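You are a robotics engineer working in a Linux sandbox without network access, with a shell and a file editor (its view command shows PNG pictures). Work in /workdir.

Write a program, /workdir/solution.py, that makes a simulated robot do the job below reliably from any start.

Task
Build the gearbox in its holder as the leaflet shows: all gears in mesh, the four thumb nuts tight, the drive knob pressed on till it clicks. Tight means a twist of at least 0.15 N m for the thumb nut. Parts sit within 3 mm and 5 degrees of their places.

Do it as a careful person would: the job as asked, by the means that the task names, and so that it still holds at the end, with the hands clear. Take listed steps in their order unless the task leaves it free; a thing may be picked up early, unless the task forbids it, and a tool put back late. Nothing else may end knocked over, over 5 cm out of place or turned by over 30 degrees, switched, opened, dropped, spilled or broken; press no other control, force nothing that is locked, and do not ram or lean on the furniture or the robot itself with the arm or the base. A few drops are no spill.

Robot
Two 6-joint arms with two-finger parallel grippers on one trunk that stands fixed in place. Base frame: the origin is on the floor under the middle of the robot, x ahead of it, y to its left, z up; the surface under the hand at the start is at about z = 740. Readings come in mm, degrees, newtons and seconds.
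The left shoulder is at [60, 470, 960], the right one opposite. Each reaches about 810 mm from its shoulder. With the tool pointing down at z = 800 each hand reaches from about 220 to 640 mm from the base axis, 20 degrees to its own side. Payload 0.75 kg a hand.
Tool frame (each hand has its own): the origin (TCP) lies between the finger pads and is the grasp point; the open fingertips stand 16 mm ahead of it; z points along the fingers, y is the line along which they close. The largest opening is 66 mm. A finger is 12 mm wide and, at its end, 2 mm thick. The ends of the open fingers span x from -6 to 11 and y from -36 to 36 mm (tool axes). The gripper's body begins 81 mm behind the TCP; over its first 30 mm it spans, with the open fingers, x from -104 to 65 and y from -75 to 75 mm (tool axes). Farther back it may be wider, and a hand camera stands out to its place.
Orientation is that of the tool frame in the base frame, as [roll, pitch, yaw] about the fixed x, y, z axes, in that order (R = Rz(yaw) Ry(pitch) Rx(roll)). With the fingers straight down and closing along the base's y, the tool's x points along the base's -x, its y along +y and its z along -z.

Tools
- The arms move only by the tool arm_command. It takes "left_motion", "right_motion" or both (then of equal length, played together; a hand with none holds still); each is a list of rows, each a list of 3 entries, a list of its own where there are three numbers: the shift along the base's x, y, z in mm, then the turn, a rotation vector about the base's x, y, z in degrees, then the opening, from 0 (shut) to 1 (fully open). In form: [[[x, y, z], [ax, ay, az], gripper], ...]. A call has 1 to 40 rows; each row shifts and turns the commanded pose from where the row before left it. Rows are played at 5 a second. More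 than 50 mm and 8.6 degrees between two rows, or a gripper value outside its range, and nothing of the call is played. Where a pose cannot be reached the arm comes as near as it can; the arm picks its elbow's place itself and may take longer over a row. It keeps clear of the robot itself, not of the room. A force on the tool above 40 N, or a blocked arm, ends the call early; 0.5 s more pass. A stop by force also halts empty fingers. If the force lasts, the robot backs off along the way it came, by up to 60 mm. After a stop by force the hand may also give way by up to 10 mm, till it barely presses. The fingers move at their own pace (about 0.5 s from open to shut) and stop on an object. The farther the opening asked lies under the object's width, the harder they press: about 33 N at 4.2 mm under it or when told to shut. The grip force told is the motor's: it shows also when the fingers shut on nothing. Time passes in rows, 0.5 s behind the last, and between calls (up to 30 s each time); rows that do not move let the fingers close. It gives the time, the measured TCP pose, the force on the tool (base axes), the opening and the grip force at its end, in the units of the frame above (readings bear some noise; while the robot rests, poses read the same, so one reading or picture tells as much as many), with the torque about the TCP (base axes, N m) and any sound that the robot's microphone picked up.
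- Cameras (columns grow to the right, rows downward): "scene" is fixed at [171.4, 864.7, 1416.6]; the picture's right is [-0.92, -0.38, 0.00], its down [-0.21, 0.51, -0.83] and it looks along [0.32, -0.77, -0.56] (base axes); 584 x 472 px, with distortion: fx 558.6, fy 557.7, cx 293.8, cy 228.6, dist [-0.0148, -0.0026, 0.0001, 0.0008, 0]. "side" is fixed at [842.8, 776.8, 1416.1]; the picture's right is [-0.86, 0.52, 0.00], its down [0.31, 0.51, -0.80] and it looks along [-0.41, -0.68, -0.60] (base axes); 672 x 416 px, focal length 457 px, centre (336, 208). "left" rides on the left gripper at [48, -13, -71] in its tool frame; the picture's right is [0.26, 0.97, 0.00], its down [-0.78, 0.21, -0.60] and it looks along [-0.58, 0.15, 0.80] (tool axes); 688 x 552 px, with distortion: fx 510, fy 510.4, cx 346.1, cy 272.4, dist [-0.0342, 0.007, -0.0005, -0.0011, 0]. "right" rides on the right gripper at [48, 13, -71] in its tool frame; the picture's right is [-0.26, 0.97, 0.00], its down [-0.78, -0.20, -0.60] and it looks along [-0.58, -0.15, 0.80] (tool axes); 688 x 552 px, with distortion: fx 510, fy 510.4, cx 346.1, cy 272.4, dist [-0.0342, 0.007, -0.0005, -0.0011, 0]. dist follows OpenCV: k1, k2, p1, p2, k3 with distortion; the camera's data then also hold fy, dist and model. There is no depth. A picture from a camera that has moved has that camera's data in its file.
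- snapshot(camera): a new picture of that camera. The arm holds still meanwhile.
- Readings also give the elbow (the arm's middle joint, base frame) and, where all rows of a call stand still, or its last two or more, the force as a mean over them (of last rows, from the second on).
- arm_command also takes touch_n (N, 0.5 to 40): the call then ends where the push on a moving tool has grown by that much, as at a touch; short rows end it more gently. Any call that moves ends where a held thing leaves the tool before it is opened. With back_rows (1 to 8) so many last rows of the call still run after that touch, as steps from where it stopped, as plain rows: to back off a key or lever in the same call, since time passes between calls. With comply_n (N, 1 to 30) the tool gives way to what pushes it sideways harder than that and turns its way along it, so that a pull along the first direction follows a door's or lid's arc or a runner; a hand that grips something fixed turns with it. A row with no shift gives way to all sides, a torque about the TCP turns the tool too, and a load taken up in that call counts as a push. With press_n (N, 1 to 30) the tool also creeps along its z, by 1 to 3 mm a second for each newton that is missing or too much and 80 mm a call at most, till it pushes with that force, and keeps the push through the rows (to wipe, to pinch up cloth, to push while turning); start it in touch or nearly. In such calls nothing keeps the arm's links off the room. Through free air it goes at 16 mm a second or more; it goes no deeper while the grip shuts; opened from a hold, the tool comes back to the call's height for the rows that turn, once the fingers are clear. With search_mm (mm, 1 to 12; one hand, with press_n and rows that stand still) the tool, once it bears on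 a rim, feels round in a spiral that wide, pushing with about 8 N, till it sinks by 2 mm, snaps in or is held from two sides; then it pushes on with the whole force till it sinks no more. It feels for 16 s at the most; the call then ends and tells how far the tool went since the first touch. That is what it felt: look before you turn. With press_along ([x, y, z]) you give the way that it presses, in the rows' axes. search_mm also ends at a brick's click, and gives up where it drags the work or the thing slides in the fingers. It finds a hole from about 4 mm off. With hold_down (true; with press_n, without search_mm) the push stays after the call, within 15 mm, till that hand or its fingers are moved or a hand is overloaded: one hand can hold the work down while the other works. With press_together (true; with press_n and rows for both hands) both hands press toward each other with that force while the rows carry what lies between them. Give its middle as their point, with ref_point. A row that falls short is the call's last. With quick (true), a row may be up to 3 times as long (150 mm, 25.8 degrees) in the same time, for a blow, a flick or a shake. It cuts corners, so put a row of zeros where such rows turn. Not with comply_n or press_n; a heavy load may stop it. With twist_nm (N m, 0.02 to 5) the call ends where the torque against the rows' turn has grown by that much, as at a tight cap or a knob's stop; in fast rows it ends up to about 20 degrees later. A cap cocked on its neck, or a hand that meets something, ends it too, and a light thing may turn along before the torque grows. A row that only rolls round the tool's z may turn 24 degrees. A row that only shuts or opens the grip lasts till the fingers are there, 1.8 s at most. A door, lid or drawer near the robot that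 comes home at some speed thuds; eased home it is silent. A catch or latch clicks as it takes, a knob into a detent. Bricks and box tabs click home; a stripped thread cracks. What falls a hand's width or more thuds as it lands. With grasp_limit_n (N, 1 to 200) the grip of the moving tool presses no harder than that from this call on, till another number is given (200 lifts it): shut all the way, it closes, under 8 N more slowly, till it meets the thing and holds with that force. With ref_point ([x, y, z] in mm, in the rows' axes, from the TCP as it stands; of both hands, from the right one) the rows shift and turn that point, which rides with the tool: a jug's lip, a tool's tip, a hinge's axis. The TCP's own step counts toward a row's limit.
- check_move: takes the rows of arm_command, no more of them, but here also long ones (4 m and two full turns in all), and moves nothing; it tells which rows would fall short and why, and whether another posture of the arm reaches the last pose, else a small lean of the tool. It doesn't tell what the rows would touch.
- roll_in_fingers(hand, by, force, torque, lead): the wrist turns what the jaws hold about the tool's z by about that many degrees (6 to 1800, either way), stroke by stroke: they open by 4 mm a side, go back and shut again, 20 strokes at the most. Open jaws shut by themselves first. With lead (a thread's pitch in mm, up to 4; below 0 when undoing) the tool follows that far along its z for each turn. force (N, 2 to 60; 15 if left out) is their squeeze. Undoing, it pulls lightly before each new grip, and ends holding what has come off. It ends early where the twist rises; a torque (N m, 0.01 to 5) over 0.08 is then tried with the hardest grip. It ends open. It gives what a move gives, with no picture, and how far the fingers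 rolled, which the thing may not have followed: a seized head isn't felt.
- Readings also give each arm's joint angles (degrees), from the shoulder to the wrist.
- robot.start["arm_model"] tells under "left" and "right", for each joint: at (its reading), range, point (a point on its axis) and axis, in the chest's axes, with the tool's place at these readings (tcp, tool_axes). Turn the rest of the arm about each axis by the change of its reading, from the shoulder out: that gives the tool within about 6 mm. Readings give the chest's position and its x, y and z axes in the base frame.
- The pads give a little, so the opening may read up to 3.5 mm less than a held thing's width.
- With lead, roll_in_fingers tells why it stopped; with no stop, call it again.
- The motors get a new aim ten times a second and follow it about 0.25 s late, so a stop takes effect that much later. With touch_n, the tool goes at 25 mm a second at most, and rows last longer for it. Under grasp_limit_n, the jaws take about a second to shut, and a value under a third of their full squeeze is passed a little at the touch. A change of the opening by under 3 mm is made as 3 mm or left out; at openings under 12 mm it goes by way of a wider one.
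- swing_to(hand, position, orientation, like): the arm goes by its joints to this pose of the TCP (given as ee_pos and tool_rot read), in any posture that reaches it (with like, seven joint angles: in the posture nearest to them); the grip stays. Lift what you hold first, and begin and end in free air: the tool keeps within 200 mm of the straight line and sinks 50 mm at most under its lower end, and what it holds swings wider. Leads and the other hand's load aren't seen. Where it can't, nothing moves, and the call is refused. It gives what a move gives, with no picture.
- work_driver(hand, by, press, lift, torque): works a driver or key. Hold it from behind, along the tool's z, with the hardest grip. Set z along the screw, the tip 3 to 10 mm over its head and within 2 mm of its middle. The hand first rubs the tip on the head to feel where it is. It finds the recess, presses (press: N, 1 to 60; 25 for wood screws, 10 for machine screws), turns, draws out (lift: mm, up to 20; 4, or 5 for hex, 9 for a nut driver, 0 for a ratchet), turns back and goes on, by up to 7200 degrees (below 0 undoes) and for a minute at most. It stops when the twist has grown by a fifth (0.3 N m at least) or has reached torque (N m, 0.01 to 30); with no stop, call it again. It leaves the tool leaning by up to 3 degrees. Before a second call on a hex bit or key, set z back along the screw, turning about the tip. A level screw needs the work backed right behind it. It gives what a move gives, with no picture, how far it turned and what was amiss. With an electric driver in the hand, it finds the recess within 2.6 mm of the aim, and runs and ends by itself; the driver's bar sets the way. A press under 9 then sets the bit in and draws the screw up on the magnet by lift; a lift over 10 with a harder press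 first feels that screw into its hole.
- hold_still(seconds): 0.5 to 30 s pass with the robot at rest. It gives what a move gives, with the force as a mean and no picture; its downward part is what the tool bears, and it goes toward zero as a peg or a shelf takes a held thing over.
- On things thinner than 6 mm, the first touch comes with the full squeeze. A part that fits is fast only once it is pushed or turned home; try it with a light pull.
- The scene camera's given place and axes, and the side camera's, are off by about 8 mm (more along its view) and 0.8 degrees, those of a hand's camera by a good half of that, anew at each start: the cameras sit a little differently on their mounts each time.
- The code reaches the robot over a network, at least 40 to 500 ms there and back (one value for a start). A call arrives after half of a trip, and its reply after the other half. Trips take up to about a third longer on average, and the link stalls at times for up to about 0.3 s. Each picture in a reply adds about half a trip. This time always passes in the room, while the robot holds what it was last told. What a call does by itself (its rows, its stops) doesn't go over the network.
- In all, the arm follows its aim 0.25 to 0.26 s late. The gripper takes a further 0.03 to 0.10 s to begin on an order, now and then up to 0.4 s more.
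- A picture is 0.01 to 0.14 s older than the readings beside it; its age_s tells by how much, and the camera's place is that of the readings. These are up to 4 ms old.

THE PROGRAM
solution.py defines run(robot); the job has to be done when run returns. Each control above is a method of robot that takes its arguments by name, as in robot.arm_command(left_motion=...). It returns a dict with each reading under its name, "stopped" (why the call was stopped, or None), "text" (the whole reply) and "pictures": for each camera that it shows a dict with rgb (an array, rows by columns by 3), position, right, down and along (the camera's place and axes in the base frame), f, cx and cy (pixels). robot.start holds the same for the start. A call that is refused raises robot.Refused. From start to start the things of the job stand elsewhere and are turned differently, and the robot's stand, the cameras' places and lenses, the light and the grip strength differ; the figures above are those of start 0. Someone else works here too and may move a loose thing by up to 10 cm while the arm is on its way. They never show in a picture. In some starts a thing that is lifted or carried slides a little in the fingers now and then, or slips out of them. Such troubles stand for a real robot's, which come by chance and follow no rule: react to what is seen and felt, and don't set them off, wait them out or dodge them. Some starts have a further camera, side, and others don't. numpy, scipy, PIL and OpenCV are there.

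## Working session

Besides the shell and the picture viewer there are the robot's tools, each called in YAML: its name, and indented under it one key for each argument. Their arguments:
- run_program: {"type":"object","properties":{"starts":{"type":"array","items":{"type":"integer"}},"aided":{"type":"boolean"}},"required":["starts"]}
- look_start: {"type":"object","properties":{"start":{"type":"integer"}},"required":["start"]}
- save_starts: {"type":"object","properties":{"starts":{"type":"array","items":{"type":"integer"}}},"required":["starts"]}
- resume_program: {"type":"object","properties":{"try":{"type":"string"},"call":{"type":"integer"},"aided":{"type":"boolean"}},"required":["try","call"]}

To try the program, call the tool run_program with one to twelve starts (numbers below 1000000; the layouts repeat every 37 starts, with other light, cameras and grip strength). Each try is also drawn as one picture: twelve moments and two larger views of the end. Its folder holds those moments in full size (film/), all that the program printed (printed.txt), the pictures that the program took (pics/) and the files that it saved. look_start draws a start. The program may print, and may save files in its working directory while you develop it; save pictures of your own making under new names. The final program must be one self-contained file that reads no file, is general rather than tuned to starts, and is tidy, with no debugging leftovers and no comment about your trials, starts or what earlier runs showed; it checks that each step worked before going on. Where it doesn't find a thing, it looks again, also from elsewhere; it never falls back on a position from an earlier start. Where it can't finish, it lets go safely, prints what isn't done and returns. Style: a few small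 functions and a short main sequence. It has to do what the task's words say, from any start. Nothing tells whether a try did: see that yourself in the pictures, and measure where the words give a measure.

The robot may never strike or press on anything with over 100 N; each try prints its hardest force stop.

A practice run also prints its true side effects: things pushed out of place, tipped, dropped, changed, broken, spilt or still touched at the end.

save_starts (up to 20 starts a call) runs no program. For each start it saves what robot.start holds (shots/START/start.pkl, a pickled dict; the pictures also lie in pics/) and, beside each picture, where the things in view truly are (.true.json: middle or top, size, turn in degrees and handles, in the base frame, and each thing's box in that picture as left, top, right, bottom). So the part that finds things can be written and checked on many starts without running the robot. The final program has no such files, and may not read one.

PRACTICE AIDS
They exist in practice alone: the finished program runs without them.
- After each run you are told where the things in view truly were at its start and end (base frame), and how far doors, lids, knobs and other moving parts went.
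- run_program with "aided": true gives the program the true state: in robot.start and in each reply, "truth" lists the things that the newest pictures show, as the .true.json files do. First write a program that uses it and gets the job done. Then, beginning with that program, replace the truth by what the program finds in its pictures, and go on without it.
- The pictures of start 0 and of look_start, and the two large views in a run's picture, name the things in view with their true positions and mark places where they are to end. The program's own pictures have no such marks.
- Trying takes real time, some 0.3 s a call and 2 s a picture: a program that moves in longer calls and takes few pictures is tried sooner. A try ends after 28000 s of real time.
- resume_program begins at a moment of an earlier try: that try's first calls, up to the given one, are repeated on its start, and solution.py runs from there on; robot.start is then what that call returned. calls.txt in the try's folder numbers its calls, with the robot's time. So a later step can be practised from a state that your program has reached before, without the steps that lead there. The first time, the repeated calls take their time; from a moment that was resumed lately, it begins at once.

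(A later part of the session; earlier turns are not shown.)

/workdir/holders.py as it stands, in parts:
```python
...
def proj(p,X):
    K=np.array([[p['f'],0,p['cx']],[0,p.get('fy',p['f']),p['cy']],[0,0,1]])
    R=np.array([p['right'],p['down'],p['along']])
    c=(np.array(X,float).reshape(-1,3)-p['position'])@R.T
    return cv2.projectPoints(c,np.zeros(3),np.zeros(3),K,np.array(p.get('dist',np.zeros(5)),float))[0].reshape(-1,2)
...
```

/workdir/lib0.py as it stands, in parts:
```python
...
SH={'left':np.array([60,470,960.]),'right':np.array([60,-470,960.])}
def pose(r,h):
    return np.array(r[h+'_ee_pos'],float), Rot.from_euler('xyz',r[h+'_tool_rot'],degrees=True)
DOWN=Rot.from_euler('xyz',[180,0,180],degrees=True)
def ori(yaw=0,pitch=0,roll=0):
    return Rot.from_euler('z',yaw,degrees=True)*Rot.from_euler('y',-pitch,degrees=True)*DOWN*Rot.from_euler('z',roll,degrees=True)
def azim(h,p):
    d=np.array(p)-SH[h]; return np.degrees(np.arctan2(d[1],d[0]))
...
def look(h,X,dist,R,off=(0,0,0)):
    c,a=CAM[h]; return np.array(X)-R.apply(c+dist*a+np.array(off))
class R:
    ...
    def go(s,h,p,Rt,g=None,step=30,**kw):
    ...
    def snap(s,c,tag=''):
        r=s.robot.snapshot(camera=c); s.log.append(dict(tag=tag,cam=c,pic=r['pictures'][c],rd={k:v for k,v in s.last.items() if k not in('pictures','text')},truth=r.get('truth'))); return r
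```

View /workdir/pics/m8.png

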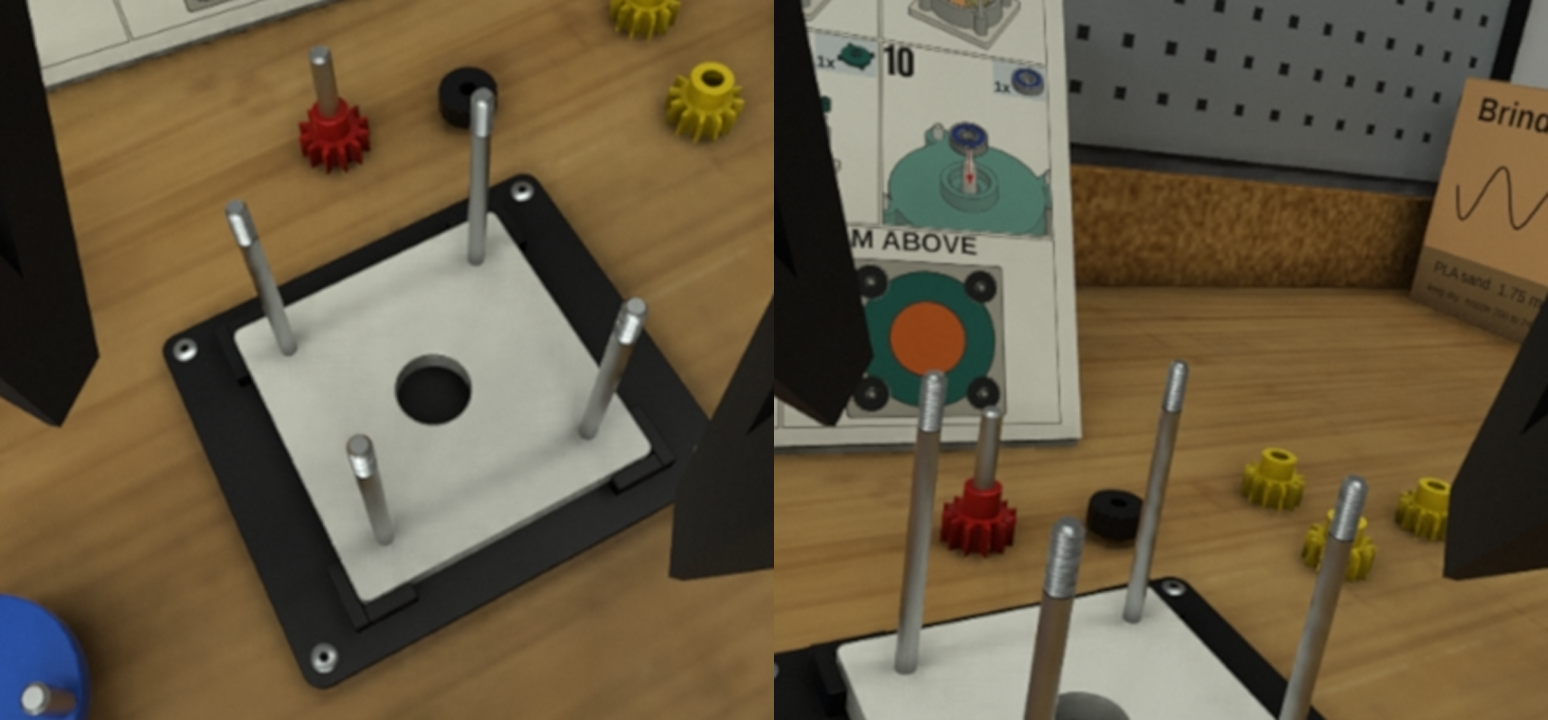

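```bash
mkdir -p /workdir/dev; cd /workdir/dev; cat > vis.py <<'E'
import cv2
import numpy as np
from scipy.spatial import ConvexHull
from scipy.spatial.transform import Rotation


def frame(pos=(0, 0, 0), rot=None):
    T = np.eye(4)
    T[:3, 3] = pos
    if rot is not None:
        T[:3, :3] = rot
    return T


def turn(x=0.0, y=0.0, z=0.0):
    return frame(rot=Rotation.from_rotvec([x, y, z], degrees=True).as_matrix())


def shift(x=0.0, y=0.0, z=0.0):
    return frame((x, y, z))


def inv(T):
    return frame(-T[:3, :3].T @ T[:3, 3], T[:3, :3].T)


def apply(T, P):
    return np.asarray(P, float) @ T[:3, :3].T + T[:3, 3]


def twist(T):
    return np.r_[T[:3, 3], Rotation.from_matrix(T[:3, :3]).as_rotvec(degrees=True)]


def untwist(v):
    return shift(*v[:3]) @ turn(*v[3:])


class Shape:
    """Edges that a part shows, and the solids that hide what lies behind it."""

    def __init__(self):
        self.points, self.tangents = np.zeros((0, 3)), np.zeros((0, 3))
        self.walls, self.tubes, self.hulls = np.zeros((0, 4)), [], []

    def edge(self, P, T):
        self.points, self.tangents = np.r_[self.points, P], np.r_[self.tangents, T]

    def circle(self, r, z, x=0.0, y=0.0, n=40):
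        a = np.arange(n) * 2 * np.pi / n
        self.edge(np.c_[x + r * np.cos(a), y + r * np.sin(a), np.full(n, z)], np.c_[-np.sin(a), np.cos(a), 0 * a])

    def line(self, p, q, n):
        p, q = np.array(p, float), np.array(q, float)
        self.edge(p + np.outer((np.arange(n) + 0.5) / n, q - p), np.tile((q - p) / np.linalg.norm(q - p), (n, 1)))

    def wall(self, r, z0, z1, x=0.0, y=0.0, n=6):
        z = z0 + (np.arange(n) + 0.5) / n * (z1 - z0)
        self.walls = np.r_[self.walls, np.c_[np.full(n, x), np.full(n, y), z, np.full(n, r)]]

    def tube(self, r, z0, z1, x=0.0, y=0.0, bore=0.0):
        self.tubes.append((x, y, r, bore, z0, z1))

    def hull(self, corners):
        self.hulls.append(np.unique(ConvexHull(corners).equations.round(6), axis=0))

    def box(self, hx, hy, z0, z1, x=0.0, y=0.0):
        self.hull([(x + i * hx, y + j * hy, z) for i in (-1, 1) for j in (-1, 1) for z in (z0, z1)])

    def samples(self, eye):
        """Points and tangents of all edges, with the outlines of round walls as seen from the eye."""
        d = eye[:2] - self.walls[:, :2]
        a, b = np.arctan2(d[:, 1], d[:, 0]), np.arccos(np.minimum(self.walls[:, 3] / np.hypot(*d.T), 1))
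        sides = [self.walls[:, :3] + self.walls[:, 3:] * np.c_[np.cos(c), np.sin(c), 0 * c] for c in (a + b, a - b)]
        return np.vstack([self.points] + sides), np.r_[self.tangents, np.tile([0, 0, 1.0], (2 * len(d), 1))]

    def hides(self, P, eye):
        """Which points lie behind this shape's solids; all in the shape's own frame."""
        D = eye - P
        span = np.linalg.norm(D, axis=1)
        D = D / span[:, None] + 1e-9
        hidden = np.zeros(len(P), bool)
        for x, y, r, bore, z0, z1 in self.tubes:
            t = (np.array([[z0 + 0.05], [z1 - 0.05]]) - P[:, 2]) / D[:, 2]
            lo, hi = np.maximum(t.min(0), 0), np.minimum(t.max(0), span)
            a, off = (D[:, :2] ** 2).sum(1), P[:, :2] - (x, y)
            mid = -(off * D[:, :2]).sum(1) / a
            miss = (off ** 2).sum(1) - mid ** 2 * a
            inside = []
            for radius in (r - 0.05, bore + 0.05):
                half = np.sqrt(np.maximum(radius ** 2 - miss, 0) / a)
                inside.append(np.maximum(np.minimum(hi, mid + half) - np.maximum(lo, mid - half), 0))
            hidden |= inside[0] - inside[1] > 0.2
        for planes in self.hulls:
            rate, gap = D @ planes[:, :3].T, P @ planes[:, :3].T + planes[:, 3] + 0.05
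            t = -gap / rate
            lo = np.maximum(np.where(rate < 0, t, -1e9).max(1), 0)
            hidden |= np.minimum(np.where(rate > 0, t, 1e9).min(1), span) - lo > 0.2
        return hidden


class Picture:
    """One camera picture; poses handed to it are in the camera's frame."""

    def __init__(self, data):
        self.rgb = np.ascontiguousarray(data['rgb'])
        self.focal = np.array([data['f'], data.get('fy', data['f'])])
        self.centre = np.array([data['cx'], data['cy']])
        self.dist = np.array(data.get('dist', np.zeros(5)), float)
        self.size = np.array(self.rgb.shape[1::-1])
        self.smooth = cv2.GaussianBlur(self.rgb.astype(np.float32), (0, 0), 0.7)
        self._slopes = None

    def project(self, P):
        x, y = (P[:, :2] / np.maximum(P[:, 2:], 1.0)).T
        k1, k2, p1, p2, _ = self.dist
        r2 = np.minimum(x * x + y * y, 2.0)
        k = 1 + k1 * r2 + k2 * r2 * r2
        return self.centre + self.focal * np.c_[x * k + 2 * p1 * x * y + p2 * (r2 + 2 * x * x),
                                                y * k + 2 * p2 * x * y + p1 * (r2 + 2 * y * y)]

    def rays(self, uv):
        K = np.array([[self.focal[0], 0, self.centre[0]], [0, self.focal[1], self.centre[1]], [0, 0, 1]])
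        flat = cv2.undistortPoints(np.array(uv, float).reshape(-1, 1, 2), K, self.dist).reshape(-1, 2)
        return np.c_[flat, np.ones(len(flat))]

    def colours(self, uv):
        uv = uv.astype(np.float32)
        flat = uv.reshape(len(uv), -1, 2)
        out = cv2.remap(self.smooth, flat[..., 0], flat[..., 1], cv2.INTER_LINEAR, borderMode=cv2.BORDER_REPLICATE)
        return out.reshape(uv.shape[:-1] + (3,))

    def outline(self, shape, T, others=()):
        """Index, point, pixel and picture normal of each edge sample that is in plain view."""
        eye = inv(T)[:3, 3]
        P, tangent = shape.samples(eye)
        C = apply(T, P)
        uv = self.project(C)
        along = self.project(apply(T, P + 0.1 * tangent)) - uv
        length = np.linalg.norm(along, axis=1)
        seen = (C[:, 2] > 20) & (uv > 4).all(1) & (uv < self.size - 5).all(1) & (length * C[:, 2] > 10)
        seen[seen] = ~shape.hides(P[seen], eye)
        for other, U in others:
            seen[seen] = ~other.hides(apply(inv(U), C[seen]), inv(U)[:3, 3])
        return np.flatnonzero(seen), P[seen], uv[seen], along[seen, ::-1] * (1, -1) / length[seen, None]

    def find_edges(self, uv, normal, reach):
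        """Offset along each normal to the likeliest colour step, and that step's strength."""
        s = np.arange(-np.ceil(reach) - 1, np.ceil(reach) + 1.1, 0.5)
        line = uv[:, None] + s[:, None] * normal[:, None]
        side = normal[:, None, ::-1] * (1, -1)
        profile = sum(self.colours(line + k * side) for k in (-1.2, 0, 1.2)) / 3
        step = np.linalg.norm(profile[:, 2:] - profile[:, :-2], axis=2)
        step /= np.sqrt(profile[:, 1:-1].mean(2) + 25) / 10
        peak = (step[:, 1:-1] >= step[:, 2:]) & (step[:, 1:-1] > step[:, :-2])
        merit = peak * np.sqrt(step[:, 1:-1]) * np.exp(-0.5 * (s[2:-2] / (0.7 * reach)) ** 2)
        best, rows = merit.argmax(1), np.arange(len(uv))
        a, b, c = (step[rows, best + k] for k in range(3))
        offset = s[best + 2] + 0.25 * (a - c) / np.minimum(a - 2 * b + c, -1e-6)
        found = merit[rows, best] > 0
        return offset * found, b * found

    def slopes(self):
        """Half-size maps of how strongly the colour changes in each of eight directions."""
        if self._slopes is None:
            small = np.sqrt(cv2.pyrDown(self.smooth) + 10)
            gx, gy = (cv2.Sobel(small, cv2.CV_32F, *d, scale=0.125) for d in ((1, 0), (0, 1)))
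            maps = [np.linalg.norm(gx * np.cos(a) + gy * np.sin(a), axis=2) for a in np.arange(8) * np.pi / 8]
            sharp = [np.minimum(np.maximum(maps[i] - maps[(i + 4) % 8], 0), 0.7) for i in range(8)]
            self._slopes = [cv2.GaussianBlur(cv2.dilate(m, np.ones((3, 3))), (0, 0), 1.0).astype(np.float32) for m in sharp]
        return self._slopes

    def search(self, shape, guesses, reach, others=()):
        """The guesses, each swung about the camera to where its outline matches best; best first."""
        k = int(reach // 2) + 1
        maps = [np.pad(m, k) for m in self.slopes()]
        found = []
        for T in guesses:
            _, P, uv, normal = self.outline(shape, T, others)
            if len(uv) < 12:
                continue
            pick = slice(None, None, 1 + len(uv) // 250)
            bins = np.round(np.arctan2(normal[pick, 1], normal[pick, 0]) * 8 / np.pi).astype(int) % 8
            score = sum(maps[b][v:v + 2 * k + 1, u:u + 2 * k + 1] for b, (u, v) in zip(bins, (uv[pick] / 2).round().astype(int)))
            move = 2.0 * (np.array(np.unravel_index(score.argmax(), score.shape))[::-1] - k)
            a, b = (r / np.linalg.norm(r) for r in self.rays([uv.mean(0), uv.mean(0) + move]))
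            found.append((score.max() / len(bins), turn(*np.degrees(np.cross(a, b))) @ T))
        return sorted(found, key=lambda f: -f[0])

    def fit(self, shape, T, spread, others=(), reaches=(6, 4, 3, 2, 2), prior=None):
        """Pose whose edges lie on the picture's, held near the prior by spread (mm, degrees, shape's axes).

        Also gives the share of the visible edge that was matched, and the pose's information matrix."""
        prior = T if prior is None else prior
        hold = np.diag(1 / np.square(np.array(spread, float)))
        share, info = 0.0, hold
        for reach in reaches:
            _, P, uv, normal = self.outline(shape, T, others)
            if len(P) < 12:
                return T, 0.0, hold
            offset, strength = self.find_edges(uv, normal, reach)
            goal = uv + offset[:, None] * normal
            trust = np.clip((strength - 1.5) / 5, 0, 1)
            for _ in range(3):
                C = apply(T, P)
                miss = ((goal - self.project(C)) * normal).sum(1)
                g = normal * self.focal / C[:, 2:]
                g = np.c_[g, -(g * C[:, :2]).sum(1) / C[:, 2]] @ T[:3, :3]
                J = np.c_[g, np.radians(np.cross(P, g))]
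                w = trust / (1 + (miss / (0.2 * reach + 0.1)) ** 2)
                info = J.T @ (J * w[:, None]) + hold
                T = T @ untwist(np.linalg.solve(info, J.T @ (w * miss) + hold @ twist(inv(T) @ prior)))
            share = float(np.mean((np.abs(miss) < 1.0) & (strength > 2.5)))
        return T, share, info
E
cat > tools.py <<'E'
from vis import *
import pickle
from scipy.optimize import least_squares
def campose(p):
    R=np.array([p['right'],p['down'],p['along']]).T
    U,_,V=np.linalg.svd(R); return frame(p['position'],U@V)
def toolpose(rd,h): return frame(rd[h+'_ee_pos'],Rotation.from_euler('xyz',rd[h+'_tool_rot'],degrees=True).as_matrix())
def draw(pic,items,scale=2,crop=True,pad=25,others=(),flip=True,gain=1.3):
    im=cv2.resize(np.clip(pic.rgb*gain,0,255).astype(np.uint8),None,fx=scale,fy=scale,interpolation=cv2.INTER_CUBIC); A=[]
    for k,(sh,T) in enumerate(items):
        _,P,uv,n=pic.outline(sh,T,[it for j,it in enumerate(items) if j!=k]+list(others))
        if not len(uv): continue
        off,st=pic.find_edges(uv,n,2); A.append(uv)
        for (u,v),o,s in zip(uv,off,st):
            cv2.circle(im,(int(((u+.5)*scale-.5)*16),int(((v+.5)*scale-.5)*16)),14,(0,255,0) if abs(o)<1 and s>2.5 else (255,0,255),-1,cv2.LINE_AA,4)
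    if crop and A:
        A=np.vstack(A); a=np.maximum(A.min(0)-pad,0)*scale; b=(A.max(0)+pad)*scale
        im=im[int(a[1]):int(b[1]),int(a[0]):int(b[0])]
    return np.ascontiguousarray(im[::-1,::-1] if flip else im)
def montage(ims,name,cols=3,cell=(520,420),labels=None):
    rows=(len(ims)+cols-1)//cols; W=np.zeros((rows*cell[1],cols*cell[0],3),np.uint8)
    for i,im in enumerate(ims):
        s=min(cell[0]/im.shape[1],cell[1]/im.shape[0]); im=cv2.resize(im,None,fx=s,fy=s,interpolation=cv2.INTER_AREA if s<1 else cv2.INTER_CUBIC)[:cell[1],:cell[0]].copy()
        if labels: cv2.putText(im,str(labels[i]),(3,16),0,.5,(255,255,255),1,cv2.LINE_AA)
        W[(i//cols)*cell[1]:(i//cols)*cell[1]+im.shape[0],(i%cols)*cell[0]:(i%cols)*cell[0]+im.shape[1]]=im
    cv2.imwrite('/workdir/pics/'+name+'.png',W[...,::-1])
def fitshape(make,par,free,views,reaches=(4,3,2,2),spread=(20,20,20,5,5,5),verbose=True):
    """views: list of [pic,T,others]; Gauss-Newton over shape parameters and poses"""
    par=dict(par)
    for reach in reaches:
        sh=make(**par); S=[make(**{**par,k:par[k]+.01}) for k in free]; n=len(free)
        H=np.eye(n)/4.; b=np.zeros(n); keep=[]
        for v in views:
            pic,T,oth=v
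            T,share,_=pic.fit(sh,T,spread,oth,(reach,)); v[1]=T
            idx,P,uv,nr=pic.outline(sh,T,oth)
            if len(idx)<12: continue
            off,st=pic.find_edges(uv,nr,reach); w=np.clip((st-1.5)/5,0,1)/(1+(off/(.25*reach+.1))**2)
            eye=inv(T)[:3,3]
            Js=np.array([((pic.project(apply(T,s.samples(eye)[0][idx]))-uv)*nr).sum(1)/.01 for s in S]).T
            Jp=np.array([((pic.project(apply(T@untwist(e*.01),P))-uv)*nr).sum(1)/.01 for e in np.eye(6)]).T
            A=Jp.T@(Jp*w[:,None])+np.diag(1/np.square(spread)); B=Jp.T@(Js*w[:,None]); r=Jp.T@(w*off)
            H+=Js.T@(Js*w[:,None])-B.T@np.linalg.solve(A,B); b+=Js.T@(w*off)-B.T@np.linalg.solve(A,r); keep.append((v,A,B,r,share))
        d=np.linalg.solve(H,b)
        for k,x in zip(free,d): par[k]+=x
        for v,A,B,r,_ in keep: v[1]=v[1]@untwist(np.linalg.solve(A,r-B@d))
    if verbose: print({k:f'{par[k]:.2f}±{s:.2f}' for k,s in zip(free,np.sqrt(np.diag(np.linalg.inv(H))))},'share',np.round([k[4] for k in keep],2) if len(keep)<16 else np.round(np.percentile([k[4] for k in keep],[0,25,50,100]),2))
    return par
E
cat > g1.py <<'E'
from tools import *
def base(px=48,py=48,s=35.36,rs=3,zs=90,hole=11,hx=62,hy=72,zh=-9,sx=55,sy=65,rsc=3.5,zt=77):
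    m=Shape()
    for a in(-1,1):
        m.line((a*px,-py+5,0),(a*px,py-5,0),30); m.line((-px+5,a*py,0),(px-5,a*py,0),30)
        m.line((a*hx,-hy+7,zh),(a*hx,hy-7,zh),20); m.line((-hx+7,a*hy,zh),(hx-7,a*hy,zh),20)
        for b in (-1,1):
            m.wall(rs,2,zs-3,a*s,b*s,n=20); m.tube(rs,0,zs-1.5,a*s,b*s); m.circle(rs,0,a*s,b*s,n=12)
            m.circle(rsc,zh+.5,a*sx,b*sy,n=12)
    m.circle(hole,0,n=40); m.box(px,py,zh,0); m.box(hx,hy,zh-3,zh)
    return m
if __name__=='__main__':
    L=pickle.load(open('../runs/006_start27/log.pkl','rb'))
    ims=[];sh=base()
    for l in L[:6]:
        pic=Picture(l['pic']); C=inv(campose(l['pic']))
        G=[C@shift(430,118,752+dz)@turn(z=a) for dz in(-20,-10,0,10,20) for a in(-4,0,4)]
        sc,T=pic.search(sh,G,70)[0]
        T,share,_=pic.fit(sh,T,[20,20,20,5,5,5],reaches=(10,8,6,6,4))
        print(round(sc,2),round(share,2),twist(inv(C)@T).round(1)); ims.append(draw(pic,[(sh,T)]))
    montage(ims,'a')
E
time python3 g1.py
```

```text
0.62 0.53 [413.4 109.6 765.8   0.8   4.7  -1.4]
0.64 0.58 [415.2 113.2 763.5   1.1   4.3  -1.7]
0.6 0.5 [ 4.173e+02  1.131e+02  7.584e+02  2.000e-01  2.800e+00 -1.700e+00]
0.64 0.54 [417.7 115.7 757.6   1.5   3.6  -1.3]
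0.62 0.5 [420.6 117.3 754.5   0.9   1.9  -1.1]
0.62 0.61 [416.3 104.5 765.6  -1.4   3.   -2.7]
real	0m1.390s
user	0m1.224s
sys	0m0.240s
```

View /workdir/pics/a.png

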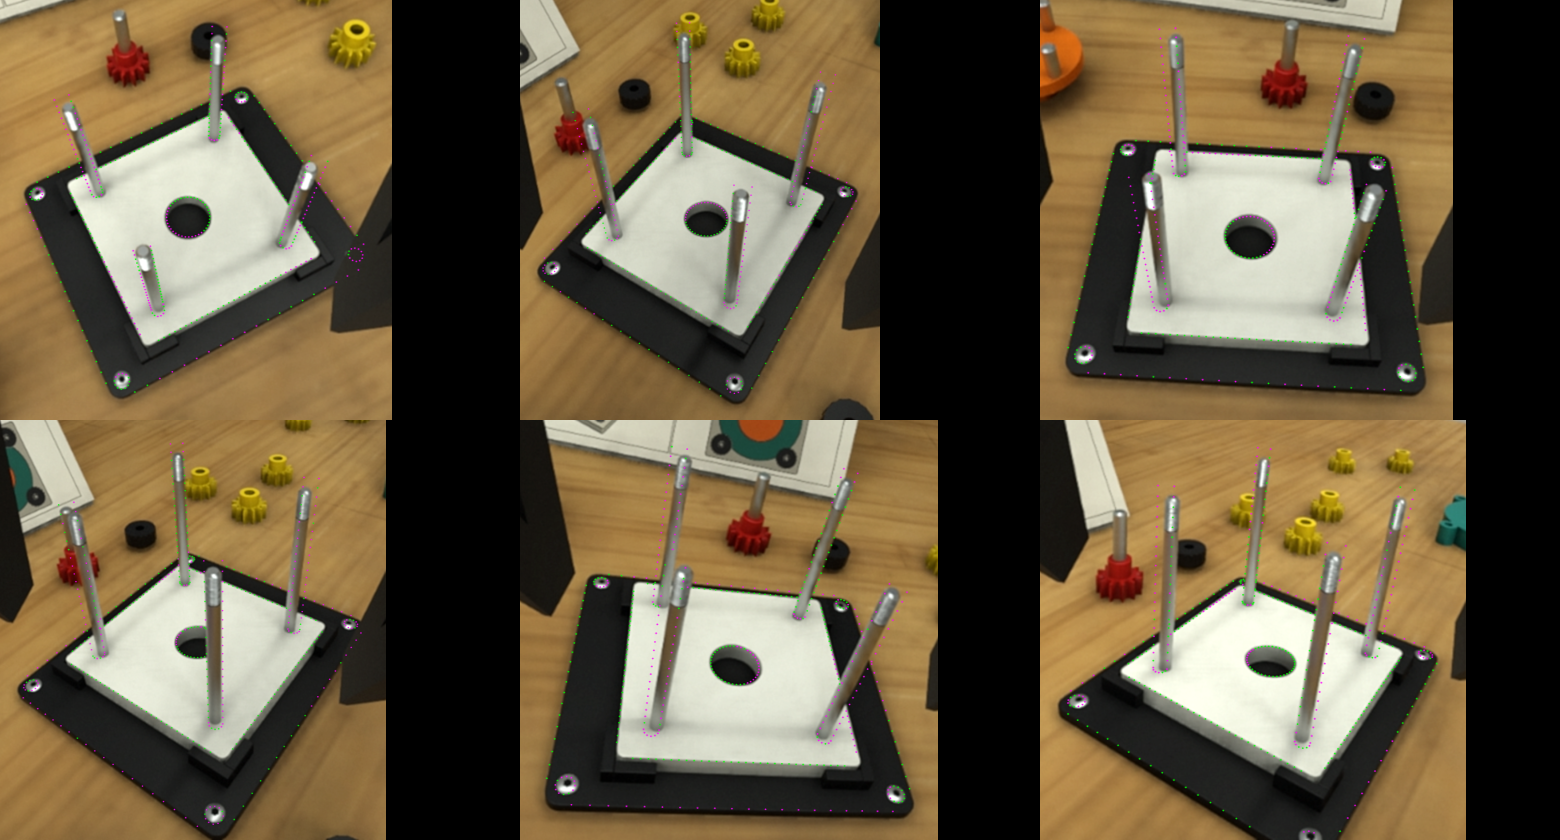

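```bash
cd /workdir/dev; cat > g2.py <<'E'
from g1 import *
H={4:[532,0],12:[536,110],27:[430,118]}
par=dict(px=50.5,py=50.5,s=35.36,rs=3,zs=90,hole=11.5,hx=65,hy=75.5,zh=-10,sx=58,sy=68,rsc=3.7)
V=[];meta=[]
for st in H:
    L=pickle.load(open(f'../runs/006_start{st}/log.pkl','rb')); sh=base(**par)
    for l in L:
        pic=Picture(l['pic']); C=inv(campose(l['pic']))
        G=[C@shift(*H[st],752+dz)@turn(z=a) for dz in(-30,-20,-10,0,10,20) for a in(-4,0,4)]
        best=max((pic.fit(sh,T,[20,20,20,5,5,5],reaches=(10,8,6,4,3)) for sc,T in pic.search(sh,G,90)[:3]),key=lambda f:f[1])
        n=len(pic.outline(sh,best[0])[0])
        if best[1]>.45 and n>300: V.append([pic,best[0],[]]); meta.append((st,l['cam'],l['tag'],l['rd'],l['cmd'],campose(l['pic'])))
print(len(V))
free=['px','py','rs','hole','hx','hy','zh','sx','sy','rsc']
par=fitshape(base,par,free,V,(5,4,3,3,2,2,2))
pickle.dump((par,[(v[1],)+m for v,m in zip(V,meta)]),open('base.pkl','wb'))
montage([draw(V[i][0],[(base(**par),V[i][1])],3) for i in (2,-20)],'a',2,(800,750))
E
time python3 g2.py
```

```text
105
{'px': '50.28±0.01', 'py': '50.25±0.01', 'rs': '2.88±0.00', 'hole': '12.14±0.01', 'hx': '64.82±0.01', 'hy': '74.92±0.02', 'zh': '-10.30±0.02', 'sx': '57.09±0.02', 'sy': '67.12±0.02', 'rsc': '4.09±0.01'} share [0.59 0.92 0.93 0.98]
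real	0m20.811s
user	0m19.851s
sys	0m1.227s
```

View /workdir/pics/a.png

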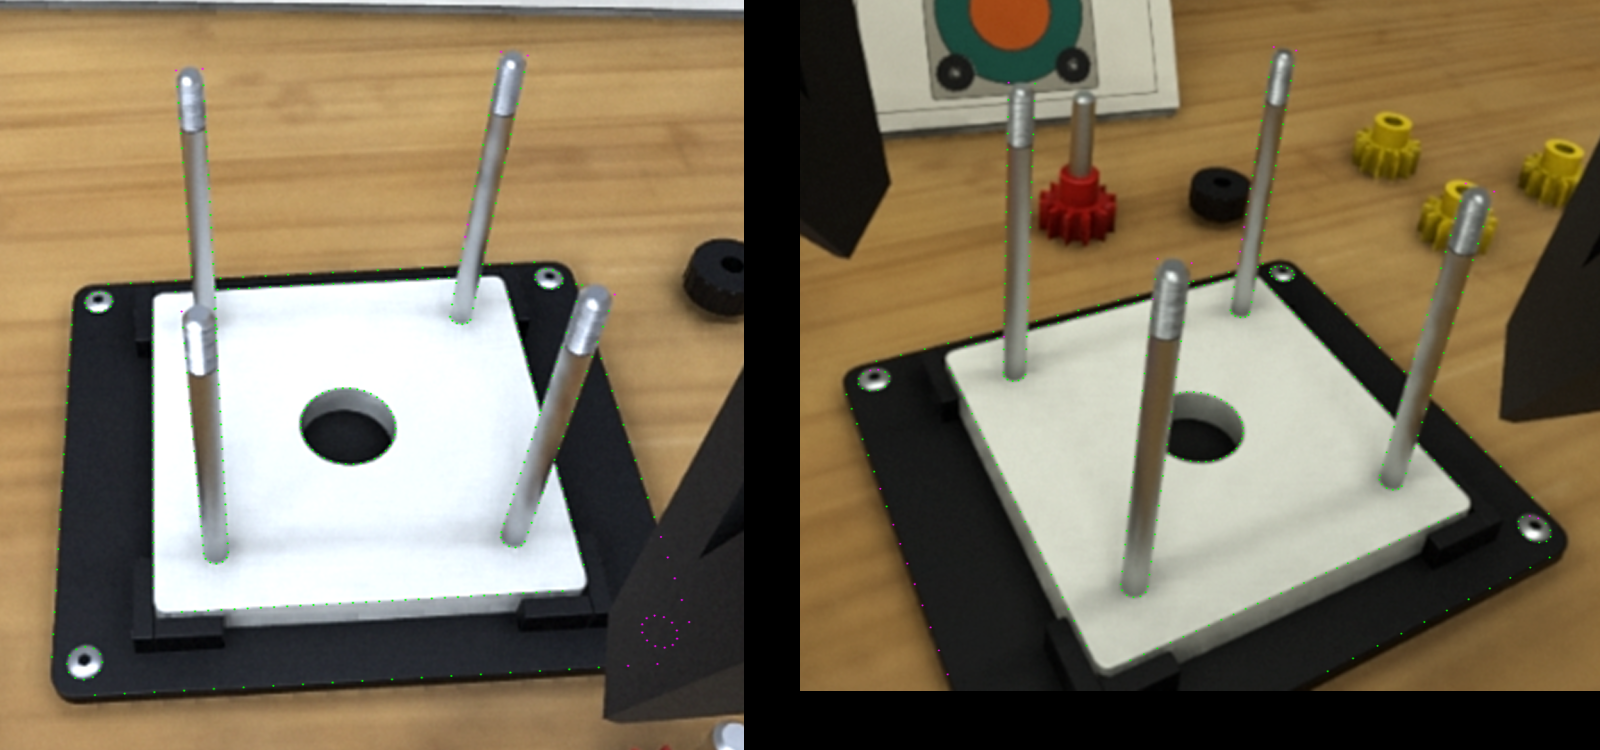

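```bash
cd /workdir/dev; python3 - <<'E'
s=open('vis.py').read()
s=s.replace("""        step /= np.sqrt(profile[:, 1:-1].mean(2) + 25) / 10
""","""        light = np.sqrt(profile[:, 2:-2].mean(2) + 25) / 10
""").replace("np.sqrt(step[:, 1:-1]) * np.exp","np.sqrt(step[:, 1:-1] / light) * np.exp").replace("return offset * found, b * found","return offset * found, b * found / light[rows, best]")
open('vis.py','w').write(s)
s=open('g1.py').read()
s=s.replace("zt=77)","zt=77,rt=1.8)").replace("m.wall(rs,2,zs-3,a*s,b*s,n=20); m.tube(rs,0,zs-1.5,a*s,b*s);","m.wall(rs,2,zs-4,a*s,b*s,n=20); m.tube(rs,0,zs-3,a*s,b*s); m.edge(*toparc(a*s,b*s,rt,zs));")
s=s.replace("def base","def toparc(x,y,r,z):\n    t=Shape(); t.circle(r,z,x,y,n=12); return t.points,t.tangents\ndef base")
open('g1.py','w').write(s)
s=open('g2.py').read()
s=s.replace("px=50.5,py=50.5,s=35.36,rs=3,zs=90,hole=11.5,hx=65,hy=75.5,zh=-10,sx=58,sy=68,rsc=3.7","px=50,py=50,s=35.355,rs=3,zs=86,hole=12.3,hx=65,hy=75,zh=-10,sx=57,sy=67,rsc=4,rt=1.8").replace("'rsc']","'rsc','zs','rt']")
open('g2.py','w').write(s)
E
python3 g2.py
cat > kin.py <<'E'
from vis import *
SHOULDER={'left':np.array([60,470,960.]),'right':np.array([60,-470,960.])}
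SIGN={'left':np.array([-1,1,1,-1,1,-1.]),'right':np.ones(6)}
def chain(h,q):
    """joint frames; q in canonical signs (waist ccw)"""
    T=shift(*SHOULDER[h])@turn(z=q[0]); F=[T]
    T=T@turn(y=q[1]); F.append(T)
    T=T@shift(59.55,0,300)@turn(y=q[2]-90); F.append(T)
    T=T@shift(200)@turn(x=q[3]); F.append(T)
    T=T@shift(100)@turn(y=q[4]); F.append(T)
    T=T@shift(105)@turn(x=q[5]); F.append(T)
    F.append(T@shift(95)@turn(y=90))
    return F
def fk(h,q): return chain(h,q)[-1]
def joints(rd,h): return np.array(rd[h+'_joint angles'])[[0,1,3,4,5,6]]*SIGN[h]
def ik(h,T,q):
    q=np.array(q,float)
    for _ in range(30):
        T0=fk(h,q); e=twist(inv(T0)@T)
        if np.abs(e).max()<1e-4: break
        J=np.array([twist(inv(T0)@fk(h,q+d*1e-3))/1e-3 for d in np.eye(6)]).T
        q+=np.clip(np.linalg.solve(J.T@J+1e-4*np.eye(6),J.T@e),-15,15)
    return q
E
cat > k1.py <<'E'
from tools import *; from kin import *
np.set_printoptions(suppress=True,precision=2,linewidth=150)
par,D=pickle.load(open('base.pkl','rb'))
for T,st,h,tag,rd,cmd,C in D[:37:4]:
    q=joints(rd,h); print(h,q,twist(inv(fk(h,q))@toolpose(rd,h)), twist(inv(toolpose(rd,h))@C))
E
python3 k1.py
```

```text
105
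{'px': '50.14±0.01', 'py': '50.09±0.01', 'rs': '2.91±0.00', 'hole': '12.29±0.01', 'hx': '64.84±0.01', 'hy': '74.93±0.01', 'zh': '-10.06±0.02', 'sx': '57.07±0.02', 'sy': '67.09±0.02', 'rsc': '3.96±0.01', 'zs': '84.18±0.02', 'rt': '1.88±0.01'} share [0.51 0.92 0.94 0.98]
left [-46.5  45.6  40.9  -1.4 108.4  -2.5] [-0.07  0.   -0.38  0.04 -0.04 -0.07] [ 45.46 -12.28 -71.14 -31.18 -24.09  72.44]
left [-50.1  38.1  66.2   0.7  60.5 -30.1] [-0.42 -0.2  -0.86  0.04 -0.14  0.  ] [ 46.63 -13.03 -70.6  -31.26 -23.83  72.2 ]
left [-48.5  20.3  96.9   0.5  44.   -3.9] [-0.18 -0.08 -0.73 -0.05 -0.01  0.04] [ 48.17 -12.07 -70.85 -31.03 -23.88  72.36]
left [-45.4  34.6  77.1  -0.8  48.6   0.3] [ 0.27 -0.18  0.03 -0.   -0.   -0.05] [ 47.33 -11.66 -70.87 -31.14 -24.02  72.37]
left [-46.6  34.4  77.2  -0.4  48.6  -1.2] [-0.1   0.57 -0.1  -0.08 -0.02 -0.13] [ 47.41 -11.97 -70.48 -31.13 -24.08  72.38]
left [-46.1  34.   76.8  -0.5  48.7  -0.5] [ 0.59  0.47  0.04 -0.03  0.09 -0.11] [ 47.58 -12.15 -70.26 -31.16 -24.07  72.34]
left [-45.8  33.9  77.2  -1.6  48.3   1.1] [-0.06  0.42  0.15 -0.09  0.01 -0.04] [ 47.55 -11.95 -70.64 -31.05 -24.1   72.31]
right [ 42.   49.   41.3   1.   90.4 -32.7] [-0.35  0.5  -0.34  0.02 -0.05  0.  ] [ 47.94  12.63 -70.75 -25.68 -33.27 100.69]
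right [57.7 41.4 41.6 -0.7 97.  72.5] [ 0.15  0.02 -0.37 -0.01 -0.04  0.02] [ 48.36  13.25 -71.54 -25.56 -33.39 101.01]
left [-43.8  38.3  60.5  -0.6  80.9 -36.5] [-0.28 -0.11 -0.06  0.05 -0.01 -0.01] [ 51.08 -13.14 -69.66 -31.36 -23.9   72.3 ]
```

```bash
cd /workdir/dev; cat > k2.py <<'E'
from tools import *; from kin import *
np.set_printoptions(suppress=True,precision=2,linewidth=170)
M={}
for h in SHOULDER:
    v=[]
    for i in range(37):
        s=pickle.load(open(f'../shots/{i}/start.pkl','rb')); v.append(twist(inv(toolpose(s,h))@campose(s['pictures'][h])))
    M[h]=untwist(np.mean(v,0)); 
    if __name__=='__main__': print(h,np.mean(v,0),np.std(v,0))
par,D=pickle.load(open('base.pkl','rb'))
def grav(h,q):
    F=chain(h,q); m=[0,0.8,0.32,0.41,0.12,0.75]; com=[(0,0,0),(20,0,210),(105,0,0),(50,0,0),(45,0,0),(20,0,0)]
    ax=[2,1,1,0,1,0]; tau=np.zeros(6)
    for j in range(6):
        for k in range(j,6): tau[j]+=np.cross(apply(F[k],com[k])-F[j][:3,3],[0,0,-9.81e-3*m[k]])@F[j][:3,ax[j]]
    return tau
if __name__=='__main__':
  for st in (4,12,27):
    R=[]
    for T,s,h,tag,rd,cmd,C in D:
        if s==st:
            q=ik(h,C@inv(M[h]),joints(rd,h)); R.append((h,tag,q,T,grav(h,q),ik(h,frame(*cmd),q)))
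    def res(x,show=False):
        Hh=shift(x[0],x[1],753)@turn(z=x[2]); out=[]
        for h,tag,q,T,g,qc in R:
            p=x[3:21] if h=='left' else x[21:39]
            E=inv(fk(h,q+p[:6]+p[6:12]*g))@Hh@inv(T)@inv(M[h]@untwist(p[12:18]))
            e=twist(E); out.append(e*[1,1,1,3,3,3]*(.3 if tag=='small' else 1))
            if show: print(h,tag,q.round(1),e,(qc-q))
        return np.r_[np.ravel(out),x[15:21]/[4,4,4,.4,.4,.4],x[33:39]/[4,4,4,.4,.4,.4],x[3:15]/3,x[21:33]/3]
    x=np.zeros(39); x[:2]=500,50
    x=least_squares(res,x).x
    print(st,x[:3],'rms',res(x)[:6*len(R)].reshape(-1,6).std(0))
    for o in (3,21): print('  off',x[o:o+6],'flex',x[o+6:o+12],'mount',x[o+12:o+18])
    if st==27: res(x,True)
E
python3 k2.py
```

```text
left [ 48.26 -12.78 -70.87 -31.14 -23.97  72.44] [0.98 0.93 0.24 0.07 0.06 0.06]
right [ 48.05  12.74 -70.77 -25.67 -33.36 100.79] [0.39 0.34 0.24 0.06 0.07 0.06]
4 [530.64  -0.02   0.08] rms [0.19 0.24 0.2  0.18 0.16 0.08]
  off [-0.91  0.97 -0.76  2.54  0.17  1.35] flex [ 0.   -0.05  0.1  -0.04 -0.05  0.  ] mount [ 1.2   1.77 -1.12 -0.13  0.14  0.12]
  off [ 2.43  0.53 -0.61 -6.21 -1.45  0.06] flex [ 0.   -0.02  0.14 -0.37  0.34  0.  ] mount [-4.43  1.95 -2.46 -0.42 -0.08 -0.01]
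12 [528.58 103.88   0.36] rms [0.16 0.12 0.14 0.11 0.12 0.11]
  off [-0.45  0.12  0.    1.98  0.34  3.06] flex [ 0.   -0.02  0.04  0.16  0.09  0.  ] mount [-1.98  6.33  0.77 -0.21  0.23  0.26]
  off [ 0.64  0.83 -1.22 -0.64 -0.03 -1.45] flex [ 0.   -0.02  0.08  0.13  0.01 -0.  ] mount [-4.26  6.46 -0.16 -0.27  0.06  0.06]
27 [435.85  99.98  -0.61] rms [1.18 0.55 3.01 0.51 0.4  0.48]
  off [-0.88 -0.01 -0.17  1.93 -3.38 -2.35] flex [ 0.   -0.    0.1   0.28  0.18  0.  ] mount [-1.4  -3.08  0.48  0.02  0.19  0.1 ]
  off [-0.75 -1.97  5.09  0.62 -1.72 -3.67] flex [ 0.    0.22 -0.93 -1.93  0.67 -0.  ] mount [ 1.84  1.84  3.36  0.14  0.07 -0.05]
left holder [-45.9  29.3  69.6  -2.1  95.9  -2.7] [ 0.01 -0.28  0.24 -0.06  0.01 -0.06] [-0.67  1.01 -1.01  1.31  0.12 -0.28]
left holder [-39.7  18.6  95.   -1.5  68.8  34.4] [-0.04  0.4  -0.03 -0.05  0.03  0.  ] [-0.38 -1.47  1.05  1.51 -2.   -0.9 ]
left holder [-51.5  20.5  89.7  -0.7  69.3 -37.6] [-0.05 -0.01 -0.17 -0.01  0.05 -0.02] [-0.44  1.36 -1.05  0.69  0.14 -0.76]
left holder [-40.5   9.3 114.   -3.4  43.9  30.6] [ 0.14 -0.13 -0.06 -0.05 -0.01 -0.01] [-0.59 -0.77  0.72  2.4  -2.17 -2.4 ]
left holder [-51.1  10.  111.4   1.8  43.2 -33.3] [-0.14 -0.09  0.05  0.02  0.06 -0.01] [-0.48  1.69 -1.15  1.21  0.11 -1.6 ]
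left holder [-25.2   5.  123.8 -39.1  38.9  77.2] [-0.12  0.42 -0.19 -0.05 -0.05  0.04] [-0.53 -0.26  0.97 -0.04 -2.97 -0.01]
left holder [-66.4   8.  118.8  38.   39.7 -79.5] [-0.06  0.38  0.23 -0.11  0.02 -0.02] [ 0.23  1.93 -1.29  0.25  0.21 -0.23]
left holder [-46.2   3.4 129.    2.1  13.8  -4.1] [ 0.31 -0.25  0.12  0.22 -0.04  0.05] [-0.35 -0.03 -0.05  5.61 -0.96 -5.82]
left holder [-49.2  -7.2 131.5   1.6  36.1  -6.4] [ 0.12 -0.54  0.2   0.01 -0.1  -0.  ] [-1.23  0.05  0.45  2.48 -0.7  -3.36]
left holder [-28.9  13.4  86.   -1.4  82.5  74.8] [ 0.02 -0.09 -0.09 -0.09  0.04 -0.02] [-0.12 -0.23  1.52  1.37 -3.14 -0.24]
left holder [-60.8  26.6  65.8   0.6  87.  -77.1] [-0.08  0.11 -0.08 -0.05  0.03 -0.02] [ 0.36  1.05 -0.61 -0.57  0.1   0.28]
left small [-45.4   6.9 118.8  -0.7  33.5  -1.1] [ 0.08 -0.03  0.09  0.05 -0.02  0.04] [-0.17  0.11 -0.16  2.09 -1.14 -1.97]
left small [-44.5   7.  118.9  -1.3  33.3   0.2] [ 0.13  0.15 -0.13  0.04 -0.01  0.06] [-0.21  0.07 -0.2   2.09 -0.98 -1.99]
left small [-44.6   6.9 119.   -1.2  33.2  -0.1] [-0.04  0.08 -0.16  0.05  0.    0.03] [-0.64  0.13 -0.3   2.39 -0.9  -2.49]
left small [-45.3   6.9 119.   -0.8  33.2  -1. ] [-0.04 -0.09 -0.21  0.05 -0.03  0.02] [-0.51  0.17 -0.36  2.36 -0.86 -2.31]
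left small [-45.7   6.8 119.   -0.5  33.3  -1.7] [ 0.2  -0.11  0.12  0.04 -0.02  0.04] [-0.57  0.26 -0.37  2.38 -0.89 -2.4 ]
left small [-46.3   6.8 119.   -0.   33.2  -2.6] [-0.04 -0.03  0.02  0.07 -0.01  0.05] [-0.51  0.33 -0.46  2.25 -0.81 -2.22]
left small [-46.6   6.8 119.    0.2  33.2  -3.1] [-0.02 -0.2   0.    0.05 -0.03  0.01] [-0.66  0.37 -0.49  2.37 -0.77 -2.49]
left small [-45.2   6.8 119.   -1.3  33.2  -0.3] [-0.01  0.06 -0.18  0.05 -0.01  0.03] [-0.35  0.26 -0.35  2.67 -0.85 -2.79]
left small [-45.2   5.7 118.2  -1.2  35.8  -0.3] [-0.23 -0.01 -0.2   0.03 -0.02  0.07] [-0.39 -0.32 -0.78  2.53 -0.61 -2.61]
left small [-45.2   5.7 118.6  -1.3  33.7  -0.2] [-0.08 -0.1  -0.18  0.07 -0.02  0.04] [-0.39  1.36  0.01  2.71 -1.32 -2.84]
left small [-46.1   5.6 118.9   3.2  33.2  -9.7] [ 0.09 -0.09  0.06  0.08  0.    0.03] [-0.59  1.5  -0.38  2.41 -0.52 -2.61]
left small [-45.8   5.7 118.9   1.1  33.3  -5.7] [ 0.11 -0.09 -0.05  0.09 -0.02  0.03] [-0.44  1.41 -0.32  2.84 -0.76 -2.88]
left small [-45.5   5.7 118.9  -0.1  33.5  -2.3] [-0.02 -0.06  0.04  0.08 -0.04  0.01] [-0.31  1.37 -0.3   2.4  -1.12 -2.61]
left small [-45.1   5.7 118.9  -1.5  33.3   0.7] [ 0.04 -0.03 -0.09  0.06 -0.01  0.03] [-0.29  1.32 -0.3   2.11 -0.97 -1.92]
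left small [-44.6   5.7 119.   -3.6  33.4   4.7] [-0.06 -0.   -0.12  0.08 -0.02  0.05] [-0.32  1.32 -0.32  2.47 -1.07 -2.23]
right holder [ 59.6  45.2  42.4   1.2 107.5   2.5] [ 2.25 -0.42 -0.38  0.05 -0.   -0.1 ] [ 0.41  1.25 -2.38 -0.66  1.02 -0.29]
right holder [63.6 47.8 42.9  0.3 89.1 35.5] [ 0.7   0.2   0.38  0.16 -0.1  -0.07] [ 0.23  0.85 -1.16 -0.27  0.44  0.44]
right holder [ 55.1  50.5  38.5   0.9  91.5 -32.5] [-0.09 -1.48  0.06 -0.12 -0.12 -0.09] [ 0.32  0.06 -0.26 -0.94 -0.25  0.09]
right holder [62.7 48.1 52.4 -0.9 66.6 29.9] [-1.55  1.19  2.1   0.11 -0.11 -0.02] [ 0.44 -1.38 -1.68 -0.63  0.97  0.84]
right holder [ 72.4  39.4  69.5 -26.2  52.3  56.8] [-2.77  0.83  4.82  0.34  0.07  0.83] [ 0.26  0.16 -1.68  0.13  0.95  0.23]
right holder [59.  33.6 83.4  0.  29.6  0.9] [  3.01   1.67 -15.52  -0.76   0.7   -0.42] [ 0.69 -1.14 -0.7  -2.14  0.26  2.48]
right holder [61.2 25.2 89.4 -0.7 46.9  3.8] [-4.3  -0.59  6.79  0.05  0.07 -0.05] [ 0.74 -1.48 -0.1  -1.22  0.19  1.36]
right holder [70.1 42.2 40.2 -0.9 97.6 72.1] [ 2.27 -0.32  1.36  0.36 -0.2  -0.05] [-0.04 -0.12  0.1   0.88  0.05  0.21]
right holder [ 47.2  44.4  35.9   1.2 101.  -70.1] [ 0.06 -1.35  0.47 -0.22 -0.19 -0.08] [ 0.42 -2.    3.68 -1.21 -2.99 -0.04]
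```

```bash
cd /workdir/dev; cat > exp4.py <<'E'
def run(robot):
    r=R(robot); t0=time.time(); r.quiet=True
    out=[]
    def tf(p,Q): return frame(p,Q.as_matrix())
    for P,pit in [({'left':[480,100,880],'right':[480,-150,880]},20),({'left':[420,400,830],'right':[350,-200,830]},0)]:
        q={}
        for h in SH:
            Q=ori(azim(h,P[h]),pit); r.go(h,P[h],Q); q[h]=ik(h,tf(P[h],Q),joints(r.last,h))
        amp=np.array([.2,.4,.4,.5,.5,.5])
        for k in [1]*7+[-1]*10+[1]*5+[0,0]+[-8,8,-3,3,0]:
            mo={}
            for h in SH:
                T0=fk(h,q[h]); q[h]=q[h]+k*amp*[1,-1,1,1,-1,1]; T1=fk(h,q[h])
                d=T1[:3,3]-T0[:3,3]; rv=Rot.from_matrix(T1[:3,:3]@T0[:3,:3].T).as_rotvec(degrees=True)
                n=1 if abs(k)<2 else 3
                mo[h+'_motion']=[[list(d/n),list(rv/n),1]]*n+[[[0,0,0],[0,0,0],1]]*2
                r.cmd[h]=(T1[:3,3],Rot.from_matrix(T1[:3,:3]))
            r.last=robot.arm_command(**mo)
            out.append(({h:q[h].copy() for h in SH},{k:v for k,v in r.last.items() if k not in('text','pictures')}))
    pickle.dump(out,open('fric.pkl','wb'))
    if robot.start['left_ee_pos'][2]>1040:
        H=np.array([531,0,790.])
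        r.go('right',[330,-430,1000],ori(0,0),step=45)
        r.go('left',[380,150,930],ori(-45,0))
        Q=ori(70,42); r.go('right',look('right',[380,150,975],290,Q),Q)
        for yaw,g in [(-110,1),(-65,1),(-20,1),(25,1),(70,1),(70,.25),(-20,.25),(-110,.25),(-110,0)]:
            r.go('left',[380,150,930],ori(yaw,0),g=g); r.last=robot.hold_still(seconds=1); r.snap('right','grip'); 
            if yaw in(-110,): r.snap('left','own')
    pickle.dump(r.log,open('log.pkl','wb'))
E
cat vis.py <(tail -n +2 kin.py) ../lib0.py exp4.py > ../solution.py
```

```text
(no output)
```

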